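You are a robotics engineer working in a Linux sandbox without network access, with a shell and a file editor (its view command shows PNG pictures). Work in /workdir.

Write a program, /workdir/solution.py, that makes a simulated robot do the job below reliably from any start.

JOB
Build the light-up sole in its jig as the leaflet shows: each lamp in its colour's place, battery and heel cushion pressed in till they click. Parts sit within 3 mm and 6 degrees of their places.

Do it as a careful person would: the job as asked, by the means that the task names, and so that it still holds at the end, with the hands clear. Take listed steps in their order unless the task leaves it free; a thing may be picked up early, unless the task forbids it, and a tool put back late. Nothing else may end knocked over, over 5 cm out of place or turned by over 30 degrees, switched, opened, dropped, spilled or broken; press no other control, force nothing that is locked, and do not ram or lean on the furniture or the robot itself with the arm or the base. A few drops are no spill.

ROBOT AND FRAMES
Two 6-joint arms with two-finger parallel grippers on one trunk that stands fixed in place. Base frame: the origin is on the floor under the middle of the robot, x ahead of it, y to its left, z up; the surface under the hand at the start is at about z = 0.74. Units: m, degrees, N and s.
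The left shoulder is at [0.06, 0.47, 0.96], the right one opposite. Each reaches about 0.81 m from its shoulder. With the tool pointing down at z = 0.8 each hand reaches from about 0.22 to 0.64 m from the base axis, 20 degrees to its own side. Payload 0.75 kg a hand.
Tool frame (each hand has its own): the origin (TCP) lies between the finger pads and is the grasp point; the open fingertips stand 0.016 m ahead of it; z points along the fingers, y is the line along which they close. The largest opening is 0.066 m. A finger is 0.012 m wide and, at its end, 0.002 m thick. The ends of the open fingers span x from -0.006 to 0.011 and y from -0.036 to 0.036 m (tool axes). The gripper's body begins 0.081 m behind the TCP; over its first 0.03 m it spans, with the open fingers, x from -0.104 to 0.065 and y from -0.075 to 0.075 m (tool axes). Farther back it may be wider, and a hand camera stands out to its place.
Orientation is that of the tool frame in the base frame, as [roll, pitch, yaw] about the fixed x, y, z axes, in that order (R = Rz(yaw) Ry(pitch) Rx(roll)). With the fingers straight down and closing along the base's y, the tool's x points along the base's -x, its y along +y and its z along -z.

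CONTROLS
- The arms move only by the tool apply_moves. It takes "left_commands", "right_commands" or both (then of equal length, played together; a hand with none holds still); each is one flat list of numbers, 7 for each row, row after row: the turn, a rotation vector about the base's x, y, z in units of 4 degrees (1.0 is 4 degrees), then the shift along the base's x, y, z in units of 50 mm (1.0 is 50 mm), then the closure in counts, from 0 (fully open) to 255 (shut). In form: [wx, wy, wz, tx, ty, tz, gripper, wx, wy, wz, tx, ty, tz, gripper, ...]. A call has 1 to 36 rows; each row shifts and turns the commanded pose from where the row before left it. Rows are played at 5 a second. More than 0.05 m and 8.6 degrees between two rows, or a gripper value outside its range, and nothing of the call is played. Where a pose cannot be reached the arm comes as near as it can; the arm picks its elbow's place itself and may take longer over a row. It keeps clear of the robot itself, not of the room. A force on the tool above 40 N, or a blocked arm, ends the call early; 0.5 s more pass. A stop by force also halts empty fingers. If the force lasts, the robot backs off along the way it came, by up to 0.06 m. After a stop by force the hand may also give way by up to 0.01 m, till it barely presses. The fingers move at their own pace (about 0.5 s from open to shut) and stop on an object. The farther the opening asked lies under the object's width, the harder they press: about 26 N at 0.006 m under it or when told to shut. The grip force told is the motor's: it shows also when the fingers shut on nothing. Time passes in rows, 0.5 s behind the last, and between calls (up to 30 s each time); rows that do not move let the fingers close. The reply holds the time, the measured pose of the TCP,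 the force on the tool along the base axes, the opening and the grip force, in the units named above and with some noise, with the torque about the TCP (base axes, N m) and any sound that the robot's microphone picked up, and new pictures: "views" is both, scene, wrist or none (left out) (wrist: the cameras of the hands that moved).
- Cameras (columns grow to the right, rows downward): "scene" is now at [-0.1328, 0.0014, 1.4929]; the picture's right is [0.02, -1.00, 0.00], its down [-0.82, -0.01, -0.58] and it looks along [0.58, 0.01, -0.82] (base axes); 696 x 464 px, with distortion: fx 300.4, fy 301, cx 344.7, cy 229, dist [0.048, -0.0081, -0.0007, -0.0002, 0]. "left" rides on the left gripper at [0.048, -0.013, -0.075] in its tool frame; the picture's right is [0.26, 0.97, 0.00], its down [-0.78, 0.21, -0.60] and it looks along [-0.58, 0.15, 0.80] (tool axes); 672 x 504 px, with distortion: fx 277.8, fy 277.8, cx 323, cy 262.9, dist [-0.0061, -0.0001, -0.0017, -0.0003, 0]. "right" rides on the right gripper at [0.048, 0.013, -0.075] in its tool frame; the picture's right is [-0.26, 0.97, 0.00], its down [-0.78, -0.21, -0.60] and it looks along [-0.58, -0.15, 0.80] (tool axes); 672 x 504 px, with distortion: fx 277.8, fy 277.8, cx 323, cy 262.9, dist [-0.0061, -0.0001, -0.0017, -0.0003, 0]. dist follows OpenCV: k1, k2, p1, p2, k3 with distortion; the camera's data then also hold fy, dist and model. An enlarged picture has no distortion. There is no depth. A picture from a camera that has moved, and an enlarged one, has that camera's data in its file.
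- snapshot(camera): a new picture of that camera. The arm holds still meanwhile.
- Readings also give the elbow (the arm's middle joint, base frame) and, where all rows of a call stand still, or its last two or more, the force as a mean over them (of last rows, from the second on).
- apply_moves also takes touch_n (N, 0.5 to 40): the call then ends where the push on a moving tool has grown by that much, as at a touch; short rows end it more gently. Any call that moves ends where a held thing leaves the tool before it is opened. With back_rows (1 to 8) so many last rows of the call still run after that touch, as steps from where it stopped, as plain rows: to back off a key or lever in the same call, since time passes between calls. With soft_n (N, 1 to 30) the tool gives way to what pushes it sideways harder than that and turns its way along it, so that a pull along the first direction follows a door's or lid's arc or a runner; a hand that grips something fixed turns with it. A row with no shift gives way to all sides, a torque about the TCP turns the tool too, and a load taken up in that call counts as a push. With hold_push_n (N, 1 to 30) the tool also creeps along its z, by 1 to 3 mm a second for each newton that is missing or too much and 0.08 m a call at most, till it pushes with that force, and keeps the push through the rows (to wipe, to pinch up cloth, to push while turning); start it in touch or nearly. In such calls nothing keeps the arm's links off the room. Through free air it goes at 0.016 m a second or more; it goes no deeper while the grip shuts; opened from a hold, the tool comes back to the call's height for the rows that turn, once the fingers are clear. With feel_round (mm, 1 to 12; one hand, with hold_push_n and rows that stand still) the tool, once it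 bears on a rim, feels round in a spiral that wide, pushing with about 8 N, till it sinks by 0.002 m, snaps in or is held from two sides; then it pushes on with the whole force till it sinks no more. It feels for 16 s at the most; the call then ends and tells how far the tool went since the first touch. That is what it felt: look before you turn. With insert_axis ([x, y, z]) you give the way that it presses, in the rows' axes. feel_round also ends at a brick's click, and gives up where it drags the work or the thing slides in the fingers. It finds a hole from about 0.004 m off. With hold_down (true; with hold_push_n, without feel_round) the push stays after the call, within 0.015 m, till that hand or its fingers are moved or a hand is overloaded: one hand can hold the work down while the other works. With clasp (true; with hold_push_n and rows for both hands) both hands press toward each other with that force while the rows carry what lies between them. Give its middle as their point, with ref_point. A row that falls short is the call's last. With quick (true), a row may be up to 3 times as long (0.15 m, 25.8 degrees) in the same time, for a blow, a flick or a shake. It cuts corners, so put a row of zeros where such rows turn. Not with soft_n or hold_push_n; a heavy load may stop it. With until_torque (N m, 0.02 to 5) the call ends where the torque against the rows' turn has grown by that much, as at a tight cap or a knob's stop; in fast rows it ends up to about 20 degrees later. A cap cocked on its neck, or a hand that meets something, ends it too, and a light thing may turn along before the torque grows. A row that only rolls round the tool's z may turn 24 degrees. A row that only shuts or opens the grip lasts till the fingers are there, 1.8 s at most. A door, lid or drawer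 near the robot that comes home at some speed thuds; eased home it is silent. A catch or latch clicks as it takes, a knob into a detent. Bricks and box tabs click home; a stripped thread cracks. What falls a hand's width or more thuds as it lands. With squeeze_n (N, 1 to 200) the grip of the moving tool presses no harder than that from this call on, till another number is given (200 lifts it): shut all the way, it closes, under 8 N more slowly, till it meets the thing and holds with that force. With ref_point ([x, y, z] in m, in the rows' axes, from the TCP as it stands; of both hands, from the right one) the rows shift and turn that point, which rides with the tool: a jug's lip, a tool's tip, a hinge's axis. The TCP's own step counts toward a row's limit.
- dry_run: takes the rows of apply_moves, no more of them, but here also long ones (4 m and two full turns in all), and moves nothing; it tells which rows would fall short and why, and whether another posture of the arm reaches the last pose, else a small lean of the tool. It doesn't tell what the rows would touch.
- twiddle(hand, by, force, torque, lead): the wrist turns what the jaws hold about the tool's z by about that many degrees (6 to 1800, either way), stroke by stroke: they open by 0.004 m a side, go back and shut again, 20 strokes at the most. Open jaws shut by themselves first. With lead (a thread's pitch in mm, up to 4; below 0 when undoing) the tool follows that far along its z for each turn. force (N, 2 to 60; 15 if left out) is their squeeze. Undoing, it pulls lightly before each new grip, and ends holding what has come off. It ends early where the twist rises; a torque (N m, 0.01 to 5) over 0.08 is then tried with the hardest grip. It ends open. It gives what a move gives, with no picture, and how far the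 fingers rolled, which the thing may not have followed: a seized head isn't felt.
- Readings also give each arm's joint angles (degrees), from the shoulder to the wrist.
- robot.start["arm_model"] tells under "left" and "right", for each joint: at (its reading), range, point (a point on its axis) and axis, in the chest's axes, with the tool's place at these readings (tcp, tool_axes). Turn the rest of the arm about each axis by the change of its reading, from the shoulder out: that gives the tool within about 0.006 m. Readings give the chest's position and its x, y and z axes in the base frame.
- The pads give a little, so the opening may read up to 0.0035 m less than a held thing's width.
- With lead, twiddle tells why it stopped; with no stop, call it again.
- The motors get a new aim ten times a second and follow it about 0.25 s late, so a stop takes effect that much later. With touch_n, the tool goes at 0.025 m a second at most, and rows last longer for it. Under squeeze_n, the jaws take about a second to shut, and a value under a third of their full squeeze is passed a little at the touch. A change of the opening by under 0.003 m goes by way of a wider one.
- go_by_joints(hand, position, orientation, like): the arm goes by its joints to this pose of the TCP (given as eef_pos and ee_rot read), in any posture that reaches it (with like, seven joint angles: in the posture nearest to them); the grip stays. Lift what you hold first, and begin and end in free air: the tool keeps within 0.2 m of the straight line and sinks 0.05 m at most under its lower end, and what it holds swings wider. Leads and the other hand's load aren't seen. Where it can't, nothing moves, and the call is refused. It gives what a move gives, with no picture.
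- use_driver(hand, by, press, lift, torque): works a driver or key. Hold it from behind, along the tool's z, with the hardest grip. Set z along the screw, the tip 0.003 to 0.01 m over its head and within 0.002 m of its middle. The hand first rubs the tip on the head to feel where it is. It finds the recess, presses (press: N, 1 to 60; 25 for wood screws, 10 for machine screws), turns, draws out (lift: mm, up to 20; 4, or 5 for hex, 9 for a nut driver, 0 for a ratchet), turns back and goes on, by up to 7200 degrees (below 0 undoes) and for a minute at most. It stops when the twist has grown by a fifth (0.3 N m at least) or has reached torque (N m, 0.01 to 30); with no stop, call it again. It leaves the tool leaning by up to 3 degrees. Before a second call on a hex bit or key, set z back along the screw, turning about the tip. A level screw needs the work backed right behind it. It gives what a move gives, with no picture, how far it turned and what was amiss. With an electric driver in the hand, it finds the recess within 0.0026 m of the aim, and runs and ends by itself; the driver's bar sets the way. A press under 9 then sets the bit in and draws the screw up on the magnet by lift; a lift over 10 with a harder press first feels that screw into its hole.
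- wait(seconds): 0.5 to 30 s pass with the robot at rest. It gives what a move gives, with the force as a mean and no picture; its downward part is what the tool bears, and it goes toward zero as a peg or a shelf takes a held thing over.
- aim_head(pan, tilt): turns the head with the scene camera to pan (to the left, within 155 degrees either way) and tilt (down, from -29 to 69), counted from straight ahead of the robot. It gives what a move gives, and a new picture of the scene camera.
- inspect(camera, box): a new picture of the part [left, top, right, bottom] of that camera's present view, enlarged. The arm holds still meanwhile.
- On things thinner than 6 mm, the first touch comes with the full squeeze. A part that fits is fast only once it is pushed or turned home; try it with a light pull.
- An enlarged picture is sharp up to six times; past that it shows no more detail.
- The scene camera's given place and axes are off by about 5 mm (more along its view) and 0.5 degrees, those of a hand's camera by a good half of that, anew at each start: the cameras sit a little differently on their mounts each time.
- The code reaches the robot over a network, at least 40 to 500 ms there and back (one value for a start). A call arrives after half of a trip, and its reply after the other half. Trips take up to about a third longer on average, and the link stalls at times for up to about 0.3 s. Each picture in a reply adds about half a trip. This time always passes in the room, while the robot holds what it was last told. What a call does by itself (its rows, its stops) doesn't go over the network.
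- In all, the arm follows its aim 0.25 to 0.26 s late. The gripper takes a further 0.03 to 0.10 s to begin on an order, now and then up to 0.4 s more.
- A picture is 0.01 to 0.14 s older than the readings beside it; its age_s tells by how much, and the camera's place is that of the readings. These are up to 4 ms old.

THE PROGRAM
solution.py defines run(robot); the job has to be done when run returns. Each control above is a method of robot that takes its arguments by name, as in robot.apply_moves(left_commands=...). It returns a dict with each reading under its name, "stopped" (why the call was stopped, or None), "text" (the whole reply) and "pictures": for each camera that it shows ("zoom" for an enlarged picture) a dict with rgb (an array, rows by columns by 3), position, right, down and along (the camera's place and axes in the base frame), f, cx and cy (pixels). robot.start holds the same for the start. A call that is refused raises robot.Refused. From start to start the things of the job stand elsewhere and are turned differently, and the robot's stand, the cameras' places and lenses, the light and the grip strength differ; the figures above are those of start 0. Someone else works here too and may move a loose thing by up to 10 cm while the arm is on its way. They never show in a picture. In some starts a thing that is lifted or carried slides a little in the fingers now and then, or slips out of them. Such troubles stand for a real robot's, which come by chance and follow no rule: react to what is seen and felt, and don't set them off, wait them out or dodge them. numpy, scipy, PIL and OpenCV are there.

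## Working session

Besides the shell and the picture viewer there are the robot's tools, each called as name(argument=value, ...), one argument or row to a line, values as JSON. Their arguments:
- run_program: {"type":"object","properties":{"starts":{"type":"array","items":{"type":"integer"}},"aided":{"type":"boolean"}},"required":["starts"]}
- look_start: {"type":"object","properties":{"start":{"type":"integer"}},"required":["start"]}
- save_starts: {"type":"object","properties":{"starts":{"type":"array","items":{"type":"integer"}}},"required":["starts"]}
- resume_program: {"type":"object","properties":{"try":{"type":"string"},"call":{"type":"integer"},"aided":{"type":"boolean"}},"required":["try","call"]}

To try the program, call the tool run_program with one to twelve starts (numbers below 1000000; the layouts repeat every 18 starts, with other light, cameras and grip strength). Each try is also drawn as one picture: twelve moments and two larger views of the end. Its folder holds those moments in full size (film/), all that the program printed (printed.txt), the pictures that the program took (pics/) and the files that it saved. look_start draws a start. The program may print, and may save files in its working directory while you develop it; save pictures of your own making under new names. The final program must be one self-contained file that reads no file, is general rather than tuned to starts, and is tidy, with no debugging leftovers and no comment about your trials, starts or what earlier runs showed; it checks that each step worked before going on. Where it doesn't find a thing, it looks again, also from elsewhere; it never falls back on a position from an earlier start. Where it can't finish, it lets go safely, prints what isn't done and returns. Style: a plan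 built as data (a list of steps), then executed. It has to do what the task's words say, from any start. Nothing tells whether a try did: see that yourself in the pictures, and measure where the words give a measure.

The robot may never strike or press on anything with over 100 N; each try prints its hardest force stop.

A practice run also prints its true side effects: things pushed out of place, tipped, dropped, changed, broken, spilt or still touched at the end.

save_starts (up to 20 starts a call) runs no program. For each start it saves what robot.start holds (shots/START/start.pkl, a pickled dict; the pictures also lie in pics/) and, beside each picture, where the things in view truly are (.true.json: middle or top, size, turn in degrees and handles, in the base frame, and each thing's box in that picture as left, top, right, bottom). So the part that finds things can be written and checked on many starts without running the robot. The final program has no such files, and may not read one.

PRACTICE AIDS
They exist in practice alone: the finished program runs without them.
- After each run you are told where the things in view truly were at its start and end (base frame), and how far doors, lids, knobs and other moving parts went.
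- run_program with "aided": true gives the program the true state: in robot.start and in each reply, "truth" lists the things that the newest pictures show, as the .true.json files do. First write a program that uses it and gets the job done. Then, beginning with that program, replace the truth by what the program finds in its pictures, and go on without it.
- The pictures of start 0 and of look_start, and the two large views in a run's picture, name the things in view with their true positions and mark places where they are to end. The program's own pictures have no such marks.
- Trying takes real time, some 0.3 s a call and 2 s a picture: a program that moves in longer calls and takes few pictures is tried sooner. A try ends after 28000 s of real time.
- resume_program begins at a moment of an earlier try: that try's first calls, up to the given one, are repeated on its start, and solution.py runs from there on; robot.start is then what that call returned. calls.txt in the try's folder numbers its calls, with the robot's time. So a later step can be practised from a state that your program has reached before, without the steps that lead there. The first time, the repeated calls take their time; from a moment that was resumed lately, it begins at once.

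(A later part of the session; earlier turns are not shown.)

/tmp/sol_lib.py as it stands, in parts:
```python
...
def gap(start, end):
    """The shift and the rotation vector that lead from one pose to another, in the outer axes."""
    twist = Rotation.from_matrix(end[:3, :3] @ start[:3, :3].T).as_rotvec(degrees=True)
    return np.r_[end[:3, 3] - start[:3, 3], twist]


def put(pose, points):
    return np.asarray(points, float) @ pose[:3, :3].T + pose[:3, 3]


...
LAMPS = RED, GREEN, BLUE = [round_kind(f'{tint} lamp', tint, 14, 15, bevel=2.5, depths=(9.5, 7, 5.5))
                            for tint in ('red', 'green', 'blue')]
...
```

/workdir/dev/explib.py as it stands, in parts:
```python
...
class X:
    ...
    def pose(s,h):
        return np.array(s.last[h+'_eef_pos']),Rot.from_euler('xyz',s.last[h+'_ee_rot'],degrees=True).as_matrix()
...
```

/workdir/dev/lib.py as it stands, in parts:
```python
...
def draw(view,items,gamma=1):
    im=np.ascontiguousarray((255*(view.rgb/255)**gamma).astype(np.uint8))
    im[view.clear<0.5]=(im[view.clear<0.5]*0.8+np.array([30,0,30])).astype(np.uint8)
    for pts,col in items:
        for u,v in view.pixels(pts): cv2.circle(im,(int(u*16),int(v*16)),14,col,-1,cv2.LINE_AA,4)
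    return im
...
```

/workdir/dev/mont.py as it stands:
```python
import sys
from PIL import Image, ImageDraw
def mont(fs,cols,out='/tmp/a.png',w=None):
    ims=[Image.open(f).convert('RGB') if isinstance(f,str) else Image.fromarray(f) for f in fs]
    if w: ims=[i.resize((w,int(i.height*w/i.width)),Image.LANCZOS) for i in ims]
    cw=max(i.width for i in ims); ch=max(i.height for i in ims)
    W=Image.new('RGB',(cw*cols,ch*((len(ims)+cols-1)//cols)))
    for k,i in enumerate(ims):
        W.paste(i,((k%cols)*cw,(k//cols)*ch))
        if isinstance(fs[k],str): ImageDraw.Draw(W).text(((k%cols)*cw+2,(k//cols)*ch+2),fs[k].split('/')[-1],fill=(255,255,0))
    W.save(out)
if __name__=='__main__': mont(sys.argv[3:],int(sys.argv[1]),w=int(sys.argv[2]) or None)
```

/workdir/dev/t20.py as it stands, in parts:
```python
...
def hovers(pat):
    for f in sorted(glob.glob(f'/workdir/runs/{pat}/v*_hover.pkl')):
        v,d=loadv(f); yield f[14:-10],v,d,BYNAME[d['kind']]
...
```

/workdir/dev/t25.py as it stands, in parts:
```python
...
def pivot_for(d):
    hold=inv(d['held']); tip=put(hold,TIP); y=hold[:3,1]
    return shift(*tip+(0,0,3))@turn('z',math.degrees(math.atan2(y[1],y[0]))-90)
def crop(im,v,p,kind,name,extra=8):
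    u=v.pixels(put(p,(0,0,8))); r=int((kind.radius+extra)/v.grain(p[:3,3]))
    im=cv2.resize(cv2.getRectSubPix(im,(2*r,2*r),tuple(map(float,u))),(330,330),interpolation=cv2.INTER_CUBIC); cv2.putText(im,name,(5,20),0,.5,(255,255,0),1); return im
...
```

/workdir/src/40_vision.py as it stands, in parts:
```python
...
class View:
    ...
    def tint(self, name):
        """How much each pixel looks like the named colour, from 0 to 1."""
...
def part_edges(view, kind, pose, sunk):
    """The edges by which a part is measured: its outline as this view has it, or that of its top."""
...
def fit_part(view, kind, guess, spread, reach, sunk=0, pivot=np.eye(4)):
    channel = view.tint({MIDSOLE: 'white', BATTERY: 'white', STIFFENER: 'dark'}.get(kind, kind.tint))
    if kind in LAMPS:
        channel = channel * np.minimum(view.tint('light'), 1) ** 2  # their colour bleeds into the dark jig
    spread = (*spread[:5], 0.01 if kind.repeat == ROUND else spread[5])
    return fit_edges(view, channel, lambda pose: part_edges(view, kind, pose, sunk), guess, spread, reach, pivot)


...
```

```bash
cd /workdir; cat src/50_bench.py src/60_planner.py
```

```text
# --------------------------------------------------------------------------------------- the bench

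class Terrain:
    """How high things stand over the table, with a small and with a generous margin round them."""

    chart = Chart((-300, -1100), (1200, 1100), TABLE_Z)

    def __init__(self, bodies):
        self.heights = {}
        for name, margin in (('tight', 1.5), ('roomy', 7)):
            image = self.heights[name] = np.zeros(self.chart.shape, np.uint8)
            for body in sorted(bodies, key=lambda body: body[:, 2].max()):
                outline, height = hull(self.chart.cells(body)), int(np.clip(body[:, 2].max() - TABLE_Z + 0.5, 0, 255))
                fill(image, outline, height)
                cv2.polylines(image, [np.round(outline).astype(np.int32)], True, height, int(2 * margin))

    def under(self, points, margin='tight'):
        cells = np.clip(self.chart.cells(points) + 0.5, 0, np.array(self.chart.shape[::-1]) - 1).astype(int)
        return TABLE_Z + self.heights[margin][cells[:, 1], cells[:, 0]]

    def clearance(self, points, margin='tight'):
        """How far the points stay above the things on the table."""
        ground = self.under(points, margin)
        return np.where(ground > TABLE_Z, points[:, 2] - ground, 99).min()


ROBOT_STAND = block((-300, 185), (-800, 800), (TABLE_Z, 835))
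Rise = namedtuple('Rise', 'low high where')  # of a part's lowest and highest corner, and where the highest is


class Bench:
    """What the scene camera tells: where the sole, the leaflet and the loose parts are."""

    def __init__(self, link):
        self.link, self.loose, self.done = link, [], []
        for tilt in (45, 38, 52):
            self.overview = link.call('aim_head', pan=0, tilt=tilt)['pictures']['scene']
            self.eye = camera_pose(self.overview)
            guess = match_sole(View(self.overview, self.eye), shift(520, 0, SOLE_Z) @ turn('z', -90),
                               np.array([180, 420]), range(-30, 31, 5))
            view = self.look(put(guess, block((-150, 150), (-70, 70), [0])))
            guess = match_sole(view, guess, np.array([16, 16]), range(-4, 5, 2))
            fit = fit_sole(view, guess, (15, 15, 10, 1, 1, 3), 4)
            if fit.share > 0.7:
                break
        else:
            raise Setback('the outsole is not to be seen')
        self.sole = level(fit.pose, SOLE_Z)
        self.eye = self.sole @ inv(fit.pose) @ self.eye
        plates = [block((-134.5, 134.5), (-65, 65), (-22, -14)), block((-156, 156), (-13, 13), (-22, -19))]
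        bolts = [block((x - 5, x + 5), (-5, 5), (-22, -15)) for x in (-145.5, 145.5)]
        pins = [block((x - 5.5, x + 5.5), (y - 5.5, y + 5.5), (-14, -5)) for x, y in JIG_PINS]
        self.outsole = put(self.sole, np.vstack([at_height(inset(OUTSOLE, -1), z) for z in (-14, 0)]))
        self.jig = [put(self.sole, body) for body in plates + bolts + pins] + [self.outsole]
        self.frame = put(self.sole, block((-165, 165), (-70, 70), [0]))
        self.close_up = self.look(self.frame)
        self.stages = [self.close_up.picture]  # how the sole looked before each step
        self.find_table()

    def look(self, at):
        box = View(self.overview, self.eye).box_round(at)
        return View(self.link.call('inspect', camera='scene', box=box)['pictures']['zoom'], self.eye)

    def find_table(self):
        """Finds how wide the table is, and the leaflet that stands on it."""
        view, chart = View(self.overview, self.eye), Chart((230, -1000), (900, 1000), TABLE_Z, step=3.0)
        table, = chart.of(view, view.tint('table'))
        patches = cv2.connectedComponents((table > 0.5).astype(np.uint8))[1]
        table = patches == 1 + np.bincount(patches.ravel(), minlength=2)[1:].argmax()
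        across = chart.low[1] + chart.step * np.flatnonzero(table[:, 20:120].mean(axis=1) > 0.4)
        if len(across) < 100:
            raise Setback('the table is not to be seen')
        self.span = across.min() + 15, across.max() - 15
        cover = ~table & (chart.drawing(block((230, 905), self.span, [0])[[0, 1, 3, 2]]) > 0)
        cover = (cover & (chart.drawing(*map(hull, (body[:, :2] for body in self.jig))) == 0)).astype(np.uint8)
        cover = cv2.morphologyEx(cv2.morphologyEx(cover, cv2.MORPH_CLOSE, np.ones((3, 3))), cv2.MORPH_OPEN, np.ones((41, 15)))
        self.leaflet = []
        for border in cv2.findContours(cover, cv2.RETR_EXTERNAL, cv2.CHAIN_APPROX_NONE)[0]:
            outline = chart.points(border[:, 0])
            if outline[:, 0].max() > 890:
                foot = np.array([outline[(outline @ (1, -side)).argmin()] + (-6, 8 * side) for side in (-1, 1)])
                self.leaflet.append(np.vstack([at_height(foot + (back, 0), z)
                                               for back in (0, 160) for z in (TABLE_Z, 1020)]))

    def survey(self):
        """Looks over the table and the sole. The arms have to be out of the way."""
        low, high = self.span
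        found = []
        for left, right in ((low, low + 0.6 * (high - low)), (high - 0.6 * (high - low), high)):
            found += self.parts_in(self.look(block((330, 860), (left, right), [TABLE_Z])))
        self.loose = []
        self.take_note(found)
        self.close_up = self.look(self.frame)
        view = self.close_up.without(self.built(self.done + self.to_do()[:1]))
        fit = fit_sole(view, self.sole, (2, 2, 0.01, 0.01, 0.01, 1.5), 2.5)
        if fit.share > 0.8:
            self.sole = level(fit.pose, SOLE_Z)

    def parts_in(self, view):
        chart = Chart((200, self.span[0]), (880, self.span[1]), TABLE_Z + 8)
        found = find_parts(view.without(self.leaflet, margin=0), chart, self.jig + self.built(self.done),
                           [self.outsole] + self.built(self.done))
        return [(score, self.settled(part, view)) for score, part in found]

    def take_note(self, found):
        for _, part in sorted(found, key=lambda entry: -entry[0]):
            if all(norm(part.pose[:2, 3] - other.pose[:2, 3]) > max(part.kind.radius, other.kind.radius) * 0.4 + 6
                   for other in self.loose):
                self.loose.append(part)

    def settled(self, part, view):
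        """The part, slid along the line of sight till it rests on the table, the jig or the sole."""
        heights = np.arange(790, TABLE_Z - 1, -1)
        feet = np.array([[*view.cast(part.pose[:3, 3], z), z] for z in heights])
        foot = feet[np.argmax(Terrain(self.jig + self.built(self.done)).under(feet) >= heights)]
        return Part(part.kind, shift(*foot - part.pose[:3, 3]) @ part.pose)

    def rise_of(self, step, sure=0.45):
        """How far a part that is in its opening stands above its seat; infinitely far if it is not there."""
        kind, seat = step.kind, self.seat(step)
        lean = 0.5 if kind in LAMPS else 3
        fit = fit_part(self.close_up, kind, seat, (0.7, 0.3, 4, lean, lean, 1), 3, step.depth)
        top = put(inv(seat) @ fit.pose, kind.top)
        moved = top - kind.top
        note('rise', kind.name, fit.share, moved[:, 2].min(), moved[:, 2].max(), norm(moved[:, :2], axis=1).max())
        if fit.share < sure or moved[:, 2].min() < -2.5 or norm(moved[:, :2], axis=1).max() > 2.5:
            return Rise(math.inf, math.inf, None)
        return Rise(moved[:, 2].min(), moved[:, 2].max(), top[top[:, 2].argmax(), :2])

    def add_stray(self, step):
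        """Looks on the jig and the sole for the step's part, if one of its kind is not accounted for."""
        kind, index = step.kind, PLAN.index(step)
        if sum(part.kind is kind for part in self.loose) < sum(other.kind is kind for other in self.to_do()):
            known = self.built([other for other in self.done if other in PLAN[index:]])
            known += [put(part.pose, part.kind.corners) for part in self.loose]
            earlier = View(self.stages[index], self.eye)
            pose = find_newcomer(self.close_up.without(known, margin=0), earlier, kind, self.sole[:3, 3])
            if pose is not None:
                self.take_note([(0, self.settled(Part(kind, pose), self.close_up))])

    def accept(self, step):
        self.done.append(step)
        if len(self.done) == len(self.stages):
            self.stages.append(self.close_up.picture)

    def to_do(self):
        return [step for step in PLAN if step not in self.done]

    def seat(self, step):
        return self.sole @ shift(*step.seat)

    def built(self, steps):
        return [put(self.seat(step), step.kind.above(step.depth)) for step in steps]

    def terrain(self, without=None, after=None):
        """The things on the table but for one loose part, as they are now or will be after these steps."""
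        spare = shift(z=2)  # a finger may come to rest on what a part is set into, but on nothing else
        loose = [put(spare @ part.pose, part.kind.corners) for part in self.loose if part is not without]
        steps = after or self.done
        built = [body if step.kind in (MODULE, MIDSOLE) else put(spare, body) for step, body in zip(steps, self.built(steps))]
        return Terrain([ROBOT_STAND] + self.jig + self.leaflet + built + loose)


# ------------------------------------------------------------------------------- choosing the grasp

TILTS = (0, 10, 18, 25, 32, 38, 43, 46, -25, -38, -44, -50)  # below zero, the camera is under the hand
HOVER = 48.0  # how far above its grasp the hand looks at a part

# hold: the tool's pose in the part's axes. opening: that of the jaws as they go round the part.
Grasp = namedtuple('Grasp', 'cost risk arm hold grip opening')
Stance = namedtuple('Stance', 'cost pose joints')  # pose: the part's
Carry = namedtuple('Carry', 'cost grasp start end to_seat')


def tip_down(heading, tilt):
    """The tool with the lower corner of its fingertips at the origin's height, and close beside it."""
    corner = np.array([math.copysign(TIP_HALF, -tilt), 0, 0])
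    tool = tool_pointing(heading + 180 * (tilt < 0), tilt) @ shift(*-TIP - corner * min(abs(tilt) / 25, 0.8))
    return shift(z=-put(tool, TIP + corner)[2]) @ tool


def grasps_of(kind, grips, arms):
    grasps = []
    for arm, grip, tilt, play in itertools.product(arms, grips, TILTS, (13, 7)):
        if play > 7 or grip.width + play < FULL_OPENING - 2:
            cost = ((abs(tilt) - 25) / 22) ** 2 + (tilt > 43) + 2 * (tilt < 0) + 2 * (play == 7) + 0.3 * min(grip.risk, 20)
            hold = shift(grip.x, grip.y, kind.height - grip.depth) @ tip_down(grip.heading, tilt)
            grasps.append(Grasp(cost, grip.risk if tilt >= 0 else math.inf, arm, hold, grip,
                                min(grip.width + play, FULL_OPENING)))
    return sorted(grasps, key=lambda grasp: grasp.cost)


def stances(arm, hold, poses, terrain, opening):
    """Those poses of a part at which this hold is within reach and clear of other things, best first."""
    points, found = gripper_points(opening), []
    for pose in poses:
        tool = pose @ hold
        joints = arm.solve(tool)
        if reserve(joints) < -1:
            continue
        placed = put(tool, points)
        clearance = terrain.clearance(placed)
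        if clearance < -0.5 or placed[:, 2].min() < TABLE_Z + 1:
            continue
        strain = np.array([(joints[1] - 62) / 6, (abs(joints[3]) - 60) / 50, (30 - joints[4]) / 15,
                           (abs(joints[5]) - 158) / 12, 1.2 - reserve(joints), 2 * (0.5 - clearance)])
        crowding = np.clip(1 - terrain.clearance(placed, 'roomy') / 4, 0, 2)
        found.append(Stance((np.maximum(strain, 0) ** 2).sum() + crowding, pose, joints))
    return sorted(found, key=lambda stance: stance.cost)


def cheapest(options):
    return min(filter(None, options), key=lambda option: option.cost, default=None)


def pair_up(grasp, starts, ends, to_seat):
    cost = grasp.cost + (grasp.risk if to_seat else 0)
    return cheapest(Carry(cost + start.cost + end.cost + abs(start.joints[5] - end.joints[5]) / 250,
                          grasp, start.pose, end.pose, to_seat) for start in starts for end in ends)


def best_few(options, weight=0):
    """Of pairs of a grasp and its stances, the cheapest few for each arm."""
    options = sorted((option for option in options if option[1]),
                     key=lambda option: option[0].cost + option[1][0].cost + (option[0].risk if weight else 0))
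    return [option for side in ('left', 'right') for option in [o for o in options if o[0].arm.side == side][:5]]


def is_free(kind, pose, terrain, room):
    """Whether a part can lie on the table here, with so much room round it."""
    rim = at_height(inset(kind.outline, -room), 0)
    ground = put(pose, np.vstack([rim * (scale, scale, 1) for scale in (0.2, 0.5, 0.75, 1)]))
    return terrain.clearance(ground) > 0 and ground[:, 0].min() > 230


def free_spots(kind, terrain):
    """Places near the robot where a part may be put down."""
    yaws = range(0, kind.repeat, 30 if kind is MIDSOLE else 45)
    spots = (shift(x, y, TABLE_Z) @ turn('z', yaw)
             for x, y, yaw in itertools.product(range(300, 526, 45), range(-390, 411, 50), yaws))
    return [spot for spot in spots if is_free(kind, spot, terrain, 20)]


def set_depth(step, room):
    """How far the jaws can take a part into its opening, with so much of it standing out under them."""
    return step.depth if step.kind is MIDSOLE else min(step.depth, room)


def can_take(grasps, part, terrain):
    """Whether a hand can take a part with ease."""
    return any(grasp.cost + stance.cost < 5 for grasp in grasps if grasp.cost < 3
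               for stance in stances(grasp.arm, grasp.hold, part.kind.alike(part.pose), terrain, grasp.opening))


def plan_carry(bench, grasps, step, part, direct):
    """How to take a part straight to its seat, or else to a free spot from which a hand can; or None."""
    kind, terrain = part.kind, bench.terrain(without=part)

    def at(grasp, poses):
        return stances(grasp.arm, grasp.hold, poses, terrain, grasp.opening)

    def at_seat(grasp):
        for short in (0, 1, 2.5):
            depth = set_depth(step, kind.height - grasp.grip.depth - 1) - short
            seats = kind.alike(bench.seat(step) @ shift(z=step.depth - depth))[:1 if kind is BATTERY else None]
            found = depth > 2.9 and stances(grasp.arm, grasp.hold, seats, terrain, grasp.grip.width + 5)
            if found:
                return [stance._replace(cost=stance.cost + 1.2 * short) for stance in found]
        return []

    best, takers, setters = None, [], []
    for grasp in grasps:
        if best and best.cost < min(grasp.cost, 4):
            break
        takers.append((grasp, at(grasp, kind.alike(part.pose))))
        setters.append((grasp, at_seat(grasp) if grasp.risk < math.inf else []))
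        if direct:
            best = cheapest([best, pair_up(grasp, takers[-1][1], setters[-1][1], True)])
    if best and best.cost < 4:
        return best
    takers, setters = best_few(takers), best_few(setters, 1)
    for spot in free_spots(kind, terrain):
        poses = kind.alike(spot)[::3 if kind.repeat == ROUND else 1]
        first = cheapest(pair_up(grasp, starts, at(grasp, poses), False) for grasp, starts in takers)
        if first and not (best and best.cost < first.cost):
            second = cheapest(pair_up(grasp, at(grasp, poses), ends, True) for grasp, ends in setters)
            cost = first.cost + (second.cost if second else 20 + spot[0, 3] / 50)
            best = cheapest([best, first._replace(cost=cost + 2 + norm(spot[:2, 3] - part.pose[:2, 3]) / 600)])
    return best


def plan_slide(bench, arms, grasps, part):
    """How to slide the midsole, held by its heel hole, to where the jaws can get round it; or None."""
    terrain, rings = bench.terrain(without=part), grasps_of(MIDSOLE, RING_GRIPS, arms)

    def at(grasp, pose):
        return stances(grasp.arm, grasp.hold, [pose], terrain, grasp.opening)

    takers = [(grasp, at(grasp, part.pose)) for grasp in rings]
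    for distance, bearing in itertools.product((130, 90, 180, 50), (180, 150, 210, 120, 240, 90, 270, 0)):
        way = [shift(*put(turn('z', bearing), (gone, 0, 0))) @ part.pose for gone in range(10, distance + 1, 20)]
        if all(is_free(MIDSOLE, pose, terrain, 4) for pose in way) and can_take(grasps, Part(MIDSOLE, way[-1]), terrain):
            slide = cheapest(pair_up(grasp, starts, at(grasp, way[-1]), False) for grasp, starts in takers if starts)
            if slide:
                return slide
    return None


def plan_press(bench, arms, point):
    """The arm, and the pose of its tool, that best set the shut fingertips on a point."""
    terrain, offers = bench.terrain(), []
    poses = [shift(*point) @ turn('z', yaw) for yaw in range(0, 360, ROUND)]
    for arm, tilt in itertools.product(arms, TILTS[:8]):
        for stance in stances(arm, shift(z=3) @ tip_down(0, tilt), poses, terrain, 0)[:1]:
            offers.append((stance.cost + (tilt / 30) ** 2, arm, stance.pose @ tip_down(0, tilt)))
    if not offers:
        raise Setback('no hand can reach to press')
    return min(offers, key=lambda offer: offer[0])[1:]


def plan_sightings(arm, bench, count=6):
    """Postures from which the hand sees the outsole, chosen to tell the most about the arm's errors."""
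    terrain, points, offers = bench.terrain(), gripper_points(FULL_OPENING), []
    towards = math.degrees(math.atan2(*(bench.sole[:2, 3] - arm.shoulder[:2])[::-1]))
    for heading, tilt in itertools.product((-110, -80, -55, -25, 25, 55, 80, 110), (5, 20, 35, 50, 60)):
        for distance in (190, 230, 280, 340):
            tool = tool_pointing(towards + heading, tilt)
            tool = shift(*bench.sole[:3, 3] - put(tool @ arm.mount, distance * np.array([0, -0.39, 0.92]))) @ tool
            joints, placed = arm.solve(tool), put(tool, points)
            if (reserve(joints) > 2 and joints[4] > 20 and placed[:, 2].min() > 825
                    and all(terrain.clearance(placed + (side, 0, 0), 'roomy') > 35 for side in (-30, 0, 30))):
                slopes = [gap(arm.camera(joints), arm.camera(joints, arm.errors + step)) for step in np.eye(15) / 10]
                offers.append((joints, 10 * np.array(slopes) / np.repeat([0.4, 0.15], 3) * 200 / distance))
                break
    knowledge, chosen = np.diag(1 / ERROR_SPREAD ** 2), []
    while offers and len(chosen) < count:
        gains = [np.linalg.slogdet(knowledge + slopes @ slopes.T)[1] for _, slopes in offers]
        joints, slopes = offers.pop(int(np.argmax(gains)))
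        knowledge = knowledge + slopes @ slopes.T
        chosen.append(joints)
    return sorted(chosen, key=lambda joints: joints[5])
```

```bash
cd /workdir; cat src/70_job.py; cat dev/hook.py dev/x7.py dev/build.py
```

```text
# ----------------------------------------------------------------------------------------- the job

ATTEMPTS = 8  # for each step
SEATED = 1.8, 2.6  # how far above its seat a part may seem to be, before and after it is pressed


class Job:
    def __init__(self, robot):
        self.link = Link(robot)
        self.arms = [Arm(self.link, side) for side in ('left', 'right')]
        self.grasps = {kind: grasps_of(kind, kind.grips, self.arms) for kind in KINDS}
        self.bench = None
        self.attempts, self.presses = Counter(), Counter()

    def park(self, arm):
        terrain = self.bench.terrain() if self.bench else Terrain([])
        arm.travel(np.array([-25, -30, 120, 0, 85, np.clip(arm.joints[5], -120, 120)]), terrain)
        if not arm.in_step:
            arm.get_in_step()

    def prepare(self):
        for arm in self.arms:
            self.park(arm)
        self.bench = Bench(self.link)
        self.bench.survey()
        for arm in self.arms:
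            self.calibrate(arm)
            self.park(arm)
        for _ in range(4):
            self.bench.survey()
            if not self.attempt(self.gather):
                break

    def calibrate(self, arm):
        sole = self.bench.sole
        for joints in plan_sightings(arm, self.bench):
            arm.travel(joints, self.bench.terrain())
            doubt = 60 if len(arm.sightings) < 2 else 30
            view = arm.look(put(sole, at_height(inset(OUTSOLE, -0.6 * doubt), 0)))
            guess = match_sole(view, sole, np.array([doubt, doubt]), range(-9, 10, 3), (0.88, 0.94, 1, 1.06, 1.12))
            fit = fit_sole(view, guess, (15, 15, 15, 6, 6, 6), 7)
            fit = fit_sole(view, fit.pose, (15, 15, 15, 6, 6, 6), 2)
            if fit.share > 0.7 and fit.count > 300:
                arm.sightings.append((arm.joints, sole @ inv(fit.pose) @ view.pose))
                misfit = arm.calibrate()
            note('sighting', arm.side, arm.joints, fit.share, fit.count, gap(sole, fit.pose))
        if len(arm.sightings) < 4:
            raise Setback(f'the {arm.side} hand does not see the outsole well enough')
        note('calibrated', arm.errors, np.abs(misfit * np.repeat([0.4, 0.15], 3)).max(axis=0))

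    # ---- taking and putting down

    def measure_loose(self, arm, kind, pose):
        """The pose of a loose part, from the hand's camera."""
        room = kind.radius + 28
        view = arm.look(put(pose, at_height(circle(2 * room, 8), 8)))
        flat = pose[2, 3] == TABLE_Z
        if kind is MIDSOLE:
            fit = fit_part(view, kind, pose, (8, 8, 1, 0.3, 0.3, 8) if flat else (10, 10, 10, 5, 5, 8), 6)
            fit = fit_part(view, kind, fit.pose, (3, 3, 1, 1, 1, 3), 3)
            note('loose', kind.name, fit.share, fit.count, gap(pose, fit.pose))
            if fit.share < 0.6:
                raise Setback('the midsole is no longer where it was')
            return level(fit.pose, TABLE_Z) if flat and lean_of(fit.pose) < 1.2 else fit.pose
        if not flat:
            fit = fit_part(view, kind, pose, (6, 6, 1, 1, 1, 10), 6)
            centres = [put(seen, (0, 0, kind.height / 2)) for seen in (pose, fit.pose)]
            centre = crossing((self.bench.eye[:3, 3], centres[0]), (view.pose[:3, 3], centres[1]))
            note('stray', kind.name, fit.share, fit.count, gap(pose, fit.pose), centre - centres[0])
            return shift(*centre - centres[1]) @ fit.pose if fit.share > 0.25 else pose
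        chart = Chart(pose[:2, 3] - room - 15, pose[:2, 3] + room + 15, TABLE_Z + 8, step=0.5)
        near = [part.pose for _, part in find_parts(view, chart, self.bench.jig, [self.bench.outsole])
                if part.kind is kind]
        if not near:
            raise Setback(f'the {kind.name} is no longer where it was')
        found = min(near, key=lambda other: norm(other[:2, 3] - pose[:2, 3]))
        twist = 0 if kind.repeat == ROUND else wrap(yaw_of(found) - yaw_of(pose), kind.repeat)
        guess = shift(*found[:3, 3]) @ turn('z', yaw_of(pose) + twist)
        fit = fit_part(view, kind, guess, (8, 8, 1, 0.3, 0.3, 8), 3)
        note('loose', kind.name, fit.share, fit.count, gap(guess, fit.pose), gap(pose, fit.pose)[[0, 1, 5]])
        if fit.share < 0.4:
            raise Setback(f'the {kind.name} does not look as it should')
        if norm(fit.pose[:2, 3] - pose[:2, 3]) > 12 or abs(twist) > 15:
            raise Setback(f'the {kind.name} has been moved')
        return level(fit.pose, TABLE_Z) if arm.tool()[2, 0] > -0.2 else pose

    def measure_held(self, grasp, kind, held, view):
        """The pose of the held part in the tool's axes, or None if it is not about where it was."""
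        grip, tool = grasp.grip, grasp.arm.tool()
        pivot = shift(grip.x, grip.y, kind.height - grip.depth + 3) @ turn('z', grip.heading)
        spread = (2.5, 0.5 if kind is MIDSOLE else 0.15, 0.2, 0.3, 0.4, 3)
        fit = fit_part(view, kind, tool @ held, spread, 3 if kind is MIDSOLE else 2.2, pivot=pivot)
        note('held', fit.share, fit.count, gap(np.eye(4), inv(tool @ held @ pivot) @ fit.pose @ pivot))
        return inv(tool) @ fit.pose if fit.share > (0.75 if kind is MIDSOLE else 0.3) else None

    def pick(self, part, carry):
        """Takes a part up. Returns its pose in the tool's axes."""
        kind, (_, _, arm, hold, grip, opening) = part.kind, carry.grasp
        arm.closure = 255 * (1 - opening / FULL_OPENING)
        arm.travel(arm.above(carry.start @ hold, HOVER), self.bench.terrain(without=part))
        pose = self.measure_loose(arm, kind, carry.start)
        descent, play = Descent(arm, inv(hold), pose), (opening - grip.width) / 2
        for _ in range(5):
            descent.rise(grip.depth + 9)
            if not any(norm(descent.sink(grip.depth + over)[:2]) < max(play / 3, 1.5) for over in (5, 4, 3.5, 3)):
                continue
            for height in (3, 1, 0, -0.5, -1):
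                miss = descent.sink(height)
                if miss[2] < 0.9:
                    break
            if -1.6 < miss[2] < 0.9 and norm(miss[:2]) < 2.2:
                break
        else:
            raise Setback(f'the fingers do not get round the {kind.name}')
        arm.set_jaws(0)
        note('grip', kind.name, grip.width, arm.opening, arm.reading('grasp_force'))
        if not -6 < arm.opening - grip.width < 4:
            arm.set_jaws(opening)
            raise Setback(f'the jaws missed the {kind.name}')
        held = inv(arm.tool()) @ pose
        held[1, 3] = inv(hold)[1, 3]
        view = arm.look(put(pose, at_height(circle(2 * kind.radius + 50, 8), 8)))
        seen = self.measure_held(carry.grasp, kind, held, view)
        return held if seen is None else seen

    def bring(self, grasp, kind, held, pose, terrain):
        """Lifts the held part and takes it to a place above this pose."""
        arm = grasp.arm
        load = put(held, kind.corners)
        arm.glide(shift(z=max(CARRY_Z + 2 - put(arm.tool(), load)[:, 2].min(), 12)) @ arm.tool())
        arm.travel(arm.above(pose @ grasp.hold, max(CARRY_Z + 1 - pose[2, 3], 14)), terrain, load)
        if arm.opening < grasp.grip.width - 6:
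            raise Setback(f'the {kind.name} has slipped out of the fingers')

    def lay_down(self, grasp, kind, held, pose, terrain):
        arm = grasp.arm
        self.bring(grasp, kind, held, pose, terrain)
        descent = Descent(arm, held, pose)
        descent.rise(12)
        descent.sink(4)
        descent.bear([(0, 0, z) for z in (2, 0, -1, -1)], (0, 0, 0.5, 1.5))
        arm.set_jaws(grasp.opening)

    # ---- setting in

    def sight(self, grasp, step, held):
        """Measures the held part and, in the same picture, what it is to go into.

        Returns the part's pose in the tool's axes, and the pose of the sole.
        """
        bench, arm, kind = self.bench, grasp.arm, step.kind
        view = arm.look(put(bench.seat(step), at_height(circle(max(130, 2.4 * kind.radius), 8), 8)))
        _keep(view, 'hover', held=held, tool=arm.tool(), kind=kind.name, sole=bench.sole, done=len(bench.done), grip=tuple(grasp.grip))
        seen = self.measure_held(grasp, kind, held, view)
        if seen is None or norm(put(seen, kind.top) - put(held, kind.top), axis=1).max() > 2 + kind.radius / 70:
            raise Setback(f'the {kind.name} has slid in the fingers')
        view = view.without([put(arm.tool() @ seen, kind.corners)])
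        if step.base:
            base = next(other for other in PLAN if other.kind is step.base)
            fit = fit_part(view, base.kind, bench.seat(base), (3, 3, 0.7, 0.3, 0.3, 2), 2.5, base.depth)
            sole = fit.pose @ inv(shift(*base.seat))
        else:
            fit = fit_sole(view, bench.sole, (3, 3, 1, 0.4, 0.4, 1), 3, bench.done)
            sole = fit.pose
        note('base', fit.share, fit.count, gap(bench.seat(step), sole @ shift(*step.seat)))
        return seen, sole if fit.share > 0.6 else bench.sole

    def has_clicked(self, step):
        return step.base is not None and self.link.catches >= step.catches

    def set_in(self, step, carry, held):
        """Finds the opening with the held part, and lets go of it there."""
        arm, kind = carry.grasp.arm, step.kind
        mouth = level(inv(self.bench.sole) @ carry.end, step.rim)
        planned = step.rim - (carry.end[2, 3] - SOLE_Z)
        depth = min(planned + 1, set_depth(step, put(inv(held), TIP - (TIP_HALF, 0, 0))[2]))
        entered = min(0.55 * depth, 3)
        aside = shift(x={MIDSOLE: -75, CUSHION: -42}.get(kind, 0))
        for _ in range(2):
            arm.glide(shift(z=11) @ aside @ self.bench.sole @ mouth @ inv(held))
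            held, sole = self.sight(carry.grasp, step, held)
            descent = Descent(arm, held, sole @ mouth)
            if aside[0, 3]:
                descent.rise(10)
            for height in (6, 4, 3):
                descent.sink(height)
            for _ in range(5):
                miss = descent.sink(2.5)
                if norm(miss[:2]) < 1.2 or miss[2] < 0.5:
                    break
            miss = descent.bear([(0, 0, z) for z in (1.5, 0.5, -0.5, -1, -1, -1)], (0, 0, 0, 0.5, 1, 1.5))
            for radius in (0.8, 1, 1.2, 1.5, 1.8, 2.2):
                before = miss[2]
                if before < 0.7 - depth or self.has_clicked(step):
                    break
                descent.trim[[0, 1, 5]] -= 0.5 * miss[[0, 1, 5]]
                miss = descent.bear(list(at_height(circle(2 * radius, 6), -1)) + [(0, 0, -1)], 1.5)
                if before - 0.3 < miss[2] < (2 - depth if radius < 1.5 else -entered):
                    break
            note('SET', kind.name, depth, miss)
            if miss[2] < -entered or self.has_clicked(step):
                arm.set_jaws(carry.grasp.grip.width + 5)
                return
            descent.rise(11, pace=5)
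        raise Setback(f'the {kind.name} does not go in')

    def fetch(self, step):
        """Takes a part of the step's kind to its seat, or to a place from which that can be done."""
        bench, kind = self.bench, step.kind
        bench.add_stray(step)
        if not any(part.kind is kind for part in bench.loose):
            self.search(kind)
        plans = []
        for part in (part for part in bench.loose if part.kind is kind):
            carry = plan_carry(bench, self.grasps[kind], step, part, direct=part.pose[2, 3] == TABLE_Z)
            if not carry and kind is MIDSOLE:
                carry = plan_slide(bench, self.arms, self.grasps[kind], part)
            if carry:
                plans.append((carry, part))
        if not plans:
            raise Setback(f'no {kind.name} is to be seen within reach')
        self.move(step, *min(plans, key=lambda plan: (plan[1].pose[2, 3] == TABLE_Z, plan[0].cost)))

    def gather(self):
        """Brings a part nearer that the built sole would shut in. Returns whether there was one."""
        bench = self.bench
        for part in bench.loose:
            last = max(index for index, step in enumerate(PLAN) if step.kind is part.kind)
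            if last and not can_take(self.grasps[part.kind], part, bench.terrain(without=part, after=PLAN[:last])):
                carry = plan_carry(bench, self.grasps[part.kind], PLAN[last], part, direct=False)
                note('gather', part.kind.name, part.pose[:3, 3], carry and carry.cost)
                if carry:
                    self.move(PLAN[last], carry, part)
                    return True
        return False

    def move(self, step, carry, part):
        bench, kind = self.bench, step.kind
        grasp, terrain = carry.grasp, bench.terrain(without=part)
        note('PLAN', kind.name, grasp.arm.side, carry.to_seat, carry.cost, grasp.grip.width, 'tilt', 180 - lean_of(grasp.hold), grasp.grip.depth, grasp.opening, part.pose[:3, 3], grasp.arm.solve(carry.start @ grasp.hold), grasp.arm.solve(carry.end @ grasp.hold))
        held = None
        try:
            held = self.pick(part, carry)
            if carry.to_seat:
                self.bring(grasp, kind, held, carry.end, terrain)
                self.set_in(step, carry, held)
            elif grasp.grip in RING_GRIPS:
                grasp.arm.glide(shift(*(carry.end - carry.start)[:2, 3], 2) @ grasp.arm.tool(), pace=8)
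                grasp.arm.set_jaws(grasp.opening)
            else:
                self.lay_down(grasp, kind, held, carry.end, terrain)
        except Setback as setback:
            self.distrust(kind, grasp)
            if held is None or grasp.arm.opening < grasp.grip.width - 6 or 'left the tool' in str(setback):
                raise
            print(f'Putting the {kind.name} back: {setback}.')
            self.lay_down(grasp, kind, held, carry.start, terrain)

    def distrust(self, kind, failed):
        """Makes a grasp that has failed, and those like it, less likely to be chosen again."""
        def doubt(grasp):
            return (grasp.arm is failed.arm) * (0.5 * (grasp.grip == failed.grip) + np.allclose(grasp.hold, failed.hold))

        grasps = [grasp._replace(cost=grasp.cost + doubt(grasp)) for grasp in self.grasps[kind]]
        self.grasps[kind] = sorted(grasps, key=lambda grasp: grasp.cost)

    def press(self, step, rise):
        """Presses a part that is in its opening home with the shut fingertips, harder and harder."""
        kind = step.kind
        towards_high_side = 0.4 * rise.where if kind.radius > 25 and rise.high - rise.low > 1.5 else (0, 0)
        point = put(self.bench.seat(step), (*towards_high_side, kind.height))
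        arm, tool = plan_press(self.bench, self.arms, point)
        note('PRESS', kind.name, arm.side, rise, 180 - lean_of(tool))
        arm.closure = 255
        arm.travel(arm.above(tool, 32), self.bench.terrain())
        descent = Descent(arm, inv(tool) @ shift(*point), shift(*point))
        descent.rise(16)
        for height in (11, 9, 7):
            descent.sink(height)
        descent.bear([(0, 0, z) for z in (5, 3.5, 2, 1, 0)], 0)
        for push in (1, 2.5, 4, 6, 8, 10) if step.base else (1, 2, 3):
            if self.has_clicked(step):
                break
            descent.bear([(0, 0, 0)] * 2 if step.base else at_height(circle(3, 6), 0), push)
        descent.rise(32)

    def search(self, kind):
        """Looks for a part with the hands' cameras, from high over the table."""
        for arm in self.arms:
            for waist in (60, 35, 10):
                arm.travel(np.array([waist, 10, 85, 0, 65, 0]), self.bench.terrain())
                self.bench.take_note(entry for entry in self.bench.parts_in(arm.look()) if entry[1].kind is kind)
            self.park(arm)
            if any(part.kind is kind for part in self.bench.loose):
                return

    def withdraw(self):
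        """Takes both hands, open, out of the way."""
        for arm in self.arms * 3:
            if arm.joints[1] > -20:
                with contextlib.suppress(Setback):
                    if arm.closure == 255 and arm.opening > 3:
                        arm.set_jaws(arm.opening + 8)
                    arm.glide(shift(z=max(15, 815 - arm.tool()[2, 3])) @ arm.tool())
                    self.park(arm)

    # ---- the plan

    def complete(self, step):
        """Works until the camera shows this step, and all before it, as done."""
        while step not in self.bench.done:
            self.advance()

    def advance(self):
        """Checks the first open step, and does the next thing that it needs."""
        bench = self.bench
        bench.survey()
        if any(part.kind is MIDSOLE for part in bench.loose):
            bench.done = [step for step in bench.done
                          if bench.rise_of(step, sure=0.25).high < 3 and (not step.base or self.has_clicked(step))]
        step = bench.to_do()[0]
        rise = bench.rise_of(step)
        _keep(bench.close_up, 'check', sole=bench.sole, done=len(bench.done))
        presses = self.presses[step]
        if rise.high < SEATED[presses > 0] and (not step.base or self.has_clicked(step) or presses >= 2):
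            bench.accept(step)
            self.link.catches = step.catches if step.base else min(self.link.catches, step.catches)
            note('DONE', step.kind.name)
            return
        self.attempts[step] += 1
        if self.attempts[step] > ATTEMPTS:
            raise Setback(f'the {step.kind.name} is not in its place after {ATTEMPTS} attempts')
        if rise.low < step.depth - 0.8 and presses < 2:
            self.presses[step] += 1
            self.attempt(self.press, step, rise)
        else:
            self.presses[step] = 0
            self.attempt(self.fetch, step)

    def attempt(self, action, *arguments):
        """Does an action and then withdraws the hands. Returns its result, or True after a setback."""
        try:
            return action(*arguments)
        except Setback as setback:
            note('SETBACK', setback)
            return True
        finally:
            self.withdraw()


def run(robot):
    job = Job(robot)
    try:
        job.prepare()
        for step in PLAN:
            job.complete(step)
        print('The sole is built.')
    except Setback as setback:
        job.withdraw()
        left = job.bench.to_do() if job.bench else PLAN
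        print(f'Giving up: {setback}. Not done: {", ".join(step.kind.name for step in left)}.')
import pickle as _pickle, time as _time, traceback as _tb
np.set_printoptions(precision=2, suppress=True, linewidth=220)
_LOG = []
_STATE = {'calls': 0}
_NOTES = open('notes.txt', 'w')
def note(*a):
    print(f"[{_STATE['calls']}]", *[round(float(x), 2) if isinstance(x, (float, np.floating)) else x for x in a], flush=True, file=_NOTES)
    if a[0] in ('SETBACK', 'STOP'): print(f"[{_STATE['calls']}]", *a)
class _Rec:
    def __init__(s, robot): s.r = robot; s.start = robot.start; s.Refused = robot.Refused
    def __getattr__(s, name):
        def f(**k):
            r = getattr(s.r, name)(**k); _STATE['calls'] += 1
            _LOG.append((_STATE['calls'], name, k, {a: b for a, b in r.items() if a != 'pictures'}))
            if r.get('stopped') or 'out of reach' in r['text']: note('STOP', r.get('stopped'), [l for l in r['text'].split('\n') if 'reach' in l])
            if r.get('heard'): note('HEARD', r['heard'])
            return r
        return f
_VIEWS = []
_old_view = View.__init__
def _keep(view, tag, **extra):
    _pickle.dump(dict(rgb=cv2.imencode('.png', view.rgb.astype(np.uint8))[1], clear=np.packbits(view.clear > 0.5), pose=view.pose, focal=view.focal, centre=view.centre, bend=view.bend, **extra),
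                 open(f"v{_STATE['calls']:04d}_{tag}.pkl", 'wb'))
_old_look = Arm.look
def _look(self, *a, **k):
    v = _old_look(self, *a, **k); _keep(v, self.side, tool=self.tool(), joints=self.joints, opening=self.opening); return v
Arm.look = _look
_old_blook = Bench.look
def _blook(self, *a, **k):
    v = _old_blook(self, *a, **k); _keep(v, 'scene'); return v
Bench.look = _blook
def _finish():
    _pickle.dump(_LOG, open('log.pkl', 'wb'))
_plain_run = run
_old_survey = Bench.survey
_old_init = Job.__init__
def _init(self, robot):
    _old_init(self, robot); _STATE['job'] = self
Job.__init__ = _init
def _survey(self):
    if not _STATE.get('leaflet') and self.leaflet:
        _STATE['leaflet'] = 1
        self.look(self.leaflet[0][[0, 1, 2, 3]] * (1, 1, 0.0) + np.array([[0, 0, 740]] * 2 + [[60, 0, 960]] * 2))
    _old_survey(self)
    _pickle.dump(dict(sole=self.sole, eye=self.eye, leaflet=self.leaflet, span=self.span, jig=self.jig, outsole=self.outsole,
                      loose=[(p.kind.name, p.pose) for p in self.loose], done=[PLAN.index(s) for s in self.done],
                      errors=[a.errors for a in _STATE['job'].arms]), open(f"b{_STATE['calls']:04d}.pkl", 'wb'))
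Bench.survey = _survey
def run(robot):
    try: _plain_run(_Rec(robot))
    except Exception: _tb.print_exc()
    import resource; note('memory', resource.getrusage(0).ru_maxrss // 1024, 'cpu', _time.process_time())
    _finish()
"""Concatenate src into solution.py; with arguments, append dev files."""
import sys, glob
def text(extra=()):
    return ''.join(open(f).read() for f in sorted(glob.glob('/workdir/src/*.py')))+''.join('\n\n'+open(f).read() for f in extra)
if __name__=='__main__':
    t=text(sys.argv[1:]); open('/workdir/solution.py','w').write(t); compile(t,'solution.py','exec'); print(t.count('\n'),'lines')
```

```bash
cd /workdir; cat dev/lib.py dev/t20.py dev/t25.py dev/summ.py dev/ed.py; ls runs | tail -30
```

```text
import sys; sys.path.insert(0,'/workdir/dev')
import build, pickle, json, glob, time
from mont import mont
open('/tmp/sol_lib.py','w').write(build.text())
exec(compile(build.text(),'/tmp/sol_lib.py','exec'))
np.set_printoptions(precision=2,suppress=True,linewidth=200)
def draw(view,items,gamma=1):
    im=np.ascontiguousarray((255*(view.rgb/255)**gamma).astype(np.uint8))
    im[view.clear<0.5]=(im[view.clear<0.5]*0.8+np.array([30,0,30])).astype(np.uint8)
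    for pts,col in items:
        for u,v in view.pixels(pts): cv2.circle(im,(int(u*16),int(v*16)),14,col,-1,cv2.LINE_AA,4)
    return im
def loadv(f):
    d=pickle.load(open(f,'rb')); rgb=cv2.imdecode(d['rgb'],1)
    v=View(dict(rgb=rgb,f=d['focal'][0],fy=d['focal'][1],cx=d['centre'][0],cy=d['centre'][1],dist=d['bend']),d['pose'])
    v.clear=np.unpackbits(d['clear'])[:rgb.shape[0]*rgb.shape[1]].reshape(rgb.shape[:2]).astype(np.float32)
    return v,d
BYNAME={s.kind.name:s.kind for s in PLAN}
def note(*a): pass
class FakeLink:
    def __init__(s,start): s.readings=start
def joint_log(run,side,lo=0,hi=9999):
    """(call, aims before each row, measured joints)"""
    L=pickle.load(open(f'/workdir/runs/{run}/log.pkl','rb')); st=pickle.load(open('/workdir/shots/0/start.pkl','rb'))
    arm=Arm(FakeLink(st),side); pose=None; out=[]
    for n,name,k,r in L:
        if 'left_eef_pos' in r: arm.link.readings=r
        if name=='go_by_joints' and k['hand']==side:
            pose=shift(*np.array(k['position'])*1e3); pose[:3,:3]=Rotation.from_euler('xyz',k['orientation'],degrees=True).as_matrix()
        if name=='apply_moves' and side+'_commands' in k and pose is not None:
            aims=[]
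            for row in np.reshape(k[side+'_commands'],(-1,7)):
                p=pose[:3,3]+row[3:6]*50; pose=nudge(np.r_[0,0,0,row[:3]*4])@pose; pose[:3,3]=p
                if lo<=n<=hi: aims.append(arm.solve(pose,slack=100))
            if r['stopped']: pose=arm.read_pose()
            if lo<=n<=hi: out.append((n,np.array(aims),arm.joints,r))
    return out
def loadb(f):
    d=pickle.load(open('/workdir/runs/'+f,'rb')); b=Bench.__new__(Bench)
    for k in ('sole','eye','leaflet','span','jig','outsole'): setattr(b,k,d[k])
    b.loose=[Part(BYNAME[n],p) for n,p in d['loose']]; b.done=[PLAN[i] for i in d['done']]
    st=pickle.load(open('/workdir/shots/0/start.pkl','rb')); arms=[Arm(FakeLink(st),s) for s in ('left','right')]
    for a,e in zip(arms,d['errors']): a.errors=e
    return b,arms
def options(b,arms,kind,poses,terrain,top=8,opening=None):
    out=[]
    for g in grasps_of(kind,kind.grips,arms):
        for p in poses:
            tool=p@g.hold; j=g.arm.solve(tool); over=np.maximum(j-JOINT_HIGH,JOINT_LOW-j); placed=put(tool,gripper_points(opening or g.opening))
            c=terrain.clearance(placed); t=placed[:,2].min()-TABLE_Z
            out.append((max(over.max(),0)+max(.5-c,0)+max(1-t,0),g.arm.side,round(180-lean_of(g.hold)),g.risk,g.grip,round(yaw_of(p)),j,round(c,1),round(t,1)))
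    for o in sorted(out,key=lambda o:o[0])[:top]: print(round(o[0],2),*o[1:4],tuple(o[4])[2:5],*o[5:])
from lib import *
import re
def hovers(pat):
    for f in sorted(glob.glob(f'/workdir/runs/{pat}/v*_hover.pkl')):
        v,d=loadv(f); yield f[14:-10],v,d,BYNAME[d['kind']]
if __name__=='__main__':
    ims=[]
    for name,v,d,kind in hovers('02[25]*'):
        p=d['tool']@d['held']
        fit=fit_part(v,kind,p,(2,2,.2,.4,.4,3),2); g=gap(d['held'],inv(d['tool'])@fit.pose)
        if norm(g[:3])>0.8 or (fit.share<0.7 and kind not in LAMPS):
            print(name,kind.name,round(fit.share,2),g)
            im=draw(v,[(put(p,part_edges(v,kind,p,0)[0]),(255,0,255)),(put(fit.pose,part_edges(v,kind,fit.pose,0)[0]),(0,255,255))])
            if kind is not MIDSOLE:
                u=v.pixels(put(p,(0,0,8))).astype(int); r=int((kind.radius+10)/v.grain(p[:3,3]))
                im=cv2.getRectSubPix(im,(int(2.6*r),2*r),tuple(map(float,u)))
            im=cv2.resize(im,(520,400)); cv2.putText(im,name,(5,20),0,.6,(255,255,0),2); ims.append(im)
    mont(ims,4,w=500)
from t20 import *
def pivot_for(d):
    hold=inv(d['held']); tip=put(hold,TIP); y=hold[:3,1]
    return shift(*tip+(0,0,3))@turn('z',math.degrees(math.atan2(y[1],y[0]))-90)
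def crop(im,v,p,kind,name,extra=8):
    u=v.pixels(put(p,(0,0,8))); r=int((kind.radius+extra)/v.grain(p[:3,3]))
    im=cv2.resize(cv2.getRectSubPix(im,(2*r,2*r),tuple(map(float,u))),(330,330),interpolation=cv2.INTER_CUBIC); cv2.putText(im,name,(5,20),0,.5,(255,255,0),1); return im
if __name__=='__main__':
  ims=[]
  for name,v,d,kind in hovers('026*'):
    if kind not in LAMPS: continue
    p=d['tool']@d['held']; pivot=pivot_for(d)
    fit=fit_part(v,kind,p,(2.5,.15,.2,.3,.4,3),2.2,pivot=pivot); g=gap(np.eye(4),inv(p@pivot)@fit.pose@pivot)
    if fit.share<0.52 or len(ims)<2:
        ims.append(crop(draw(v,[(put(p,part_edges(v,kind,p,0)[0]),(255,0,255)),(put(fit.pose,part_edges(v,kind,fit.pose,0)[0]),(0,255,255))]),v,p,kind,f'{name[9:]} {fit.share:.2f} {fit.count} {g[0]:.1f}',5))
  mont(ims[:18],6,w=330)
"""One line for each carry that was not plain; -a for all."""
import sys,re,glob
import numpy as np
def arr(l): return np.array(re.findall(r'\[([^\[\]]*)\]',l)[1].split(),float)
ALL='-a' in sys.argv
for d in sorted(sum((glob.glob(f'/workdir/runs/{a}*') for a in sys.argv[1:] if a!='-a'),[])):
    print(d.split('/')[-1]); row=''; odd=False; sinks=bears=helds=0
    for l in open(d+'/notes.txt'):
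        w=l.split(); t=w[1] if len(w)>1 else ''
        if t=='PLAN':
            if row and (odd or ALL): print(row)
            m=re.search(r'PLAN (.*) (left|right) (\w+) (\S+) (\S+) tilt (\S+) (\S+)',l); row=f' {w[0]:6}{m[1][:12]:12} {m[2][0]}{"" if m[3]=="True" else " relay"} c{float(m[4]):.0f} t{float(m[6]):.0f} d{m[7]}'; sinks=bears=helds=0; odd=float(m[4])>7
        elif t=='sink': sinks+=1
        elif t=='bear': bears+=1
        elif t=='grip': row+=f' s{sinks}'; odd|=sinks>11
        elif t in('held','inhand'):
            a=arr(l); row+=f' h({float(w[2]):.1f} {a[0]:.1f},{a[1]:.1f})'; odd|=bool(helds and np.hypot(*a[:2])>0.8) or float(w[2])<0.3; helds+=1
        elif t=='base': a=arr(l); row+=f' b({float(w[2]):.1f} {a[0]:.1f},{a[1]:.1f})'; odd|=float(w[2])<0.7
        elif t=='SET': a=arr(l); row+=f' SET n{bears} z{a[2]:.1f}'; odd|=bears>5; bears=0
        elif t=='PRESS': row+=' PRESS'; odd|=w[2] not in('battery','heel')
        elif t=='HEARD': row+=' '+w[2]; odd|=w[2]!='snap'
        elif t in('SETBACK','newcomer','stray'): row+=' '+' '.join(w[1:])[:70]; odd=True
    if odd or ALL: print(row[:400])
def sub(f,a,b):
    f='/workdir/'+f; s=open(f).read(); assert s.count(a)==1,(f,a,s.count(a)); open(f,'w').write(s.replace(a,b))
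def cut(f,a,b,new):
    f='/workdir/'+f; s=open(f).read(); i=s.index(a); j=s.index(b,i) if b else len(s); open(f,'w').write(s[:i]+new+s[j:])
G,T,A,V,B,P,J=['src/'+n+'.py' for n in('10_geometry','20_things','30_arm','40_vision','50_bench','60_planner','70_job')]
022_start24
022_start26
022_start32
022_start33
022_start34
022_start35
025_start18
025_start23
025_start24
025_start25
025_start28
025_start30
025_start31
025_start33
025_start37
025_start39
025_start45
025_start47
026_start23
026_start25
026_start38
026_start40
026_start41
026_start44
026_start48
026_start50
026_start51
026_start52
026_start53
026_start54
```

```bash
cd /workdir/dev; cat > t26.py <<'EOF'
from t25 import *
ims=[]; rows=[]
for name,v,d,kind in hovers('02[56]*'):
    if kind not in LAMPS: continue
    p=d['tool']@d['held']; pivot=pivot_for(d)
    fit=fit_part(v,kind,p,(2.5,.15,.2,.3,.4,3),2.2,pivot=pivot); g=gap(np.eye(4),inv(p@pivot)@fit.pose@pivot)
    rows.append((fit.share,g[0],name,v,p,kind,fit))
print(len(rows), np.percentile([r[0] for r in rows],[0,5,25,50,75]), np.percentile([abs(r[1]) for r in rows],[50,75,90,95,100]))
rows.sort(key=lambda r:r[0]-abs(r[1])/3)
for sh,g,name,v,p,kind,fit in rows[:9]:
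    ims.append(crop(draw(v,[(put(p,part_edges(v,kind,p,0)[0]),(255,0,255))]),v,p,kind,f'{name[9:]} {sh:.2f} {g:.1f}',5))
    ch=v.tint(kind.tint)*np.minimum(v.tint('light'),1)**2
    ims.append(crop(np.dstack([(ch*255).astype(np.uint8)]*3),v,p,kind,'',5))
mont(ims,6,w=330)
EOF
python3 t26.py
```

```text
141 [0.31 0.44 0.53 0.81 1.  ] [0.05 0.09 0.19 0.22 1.8 ]
```

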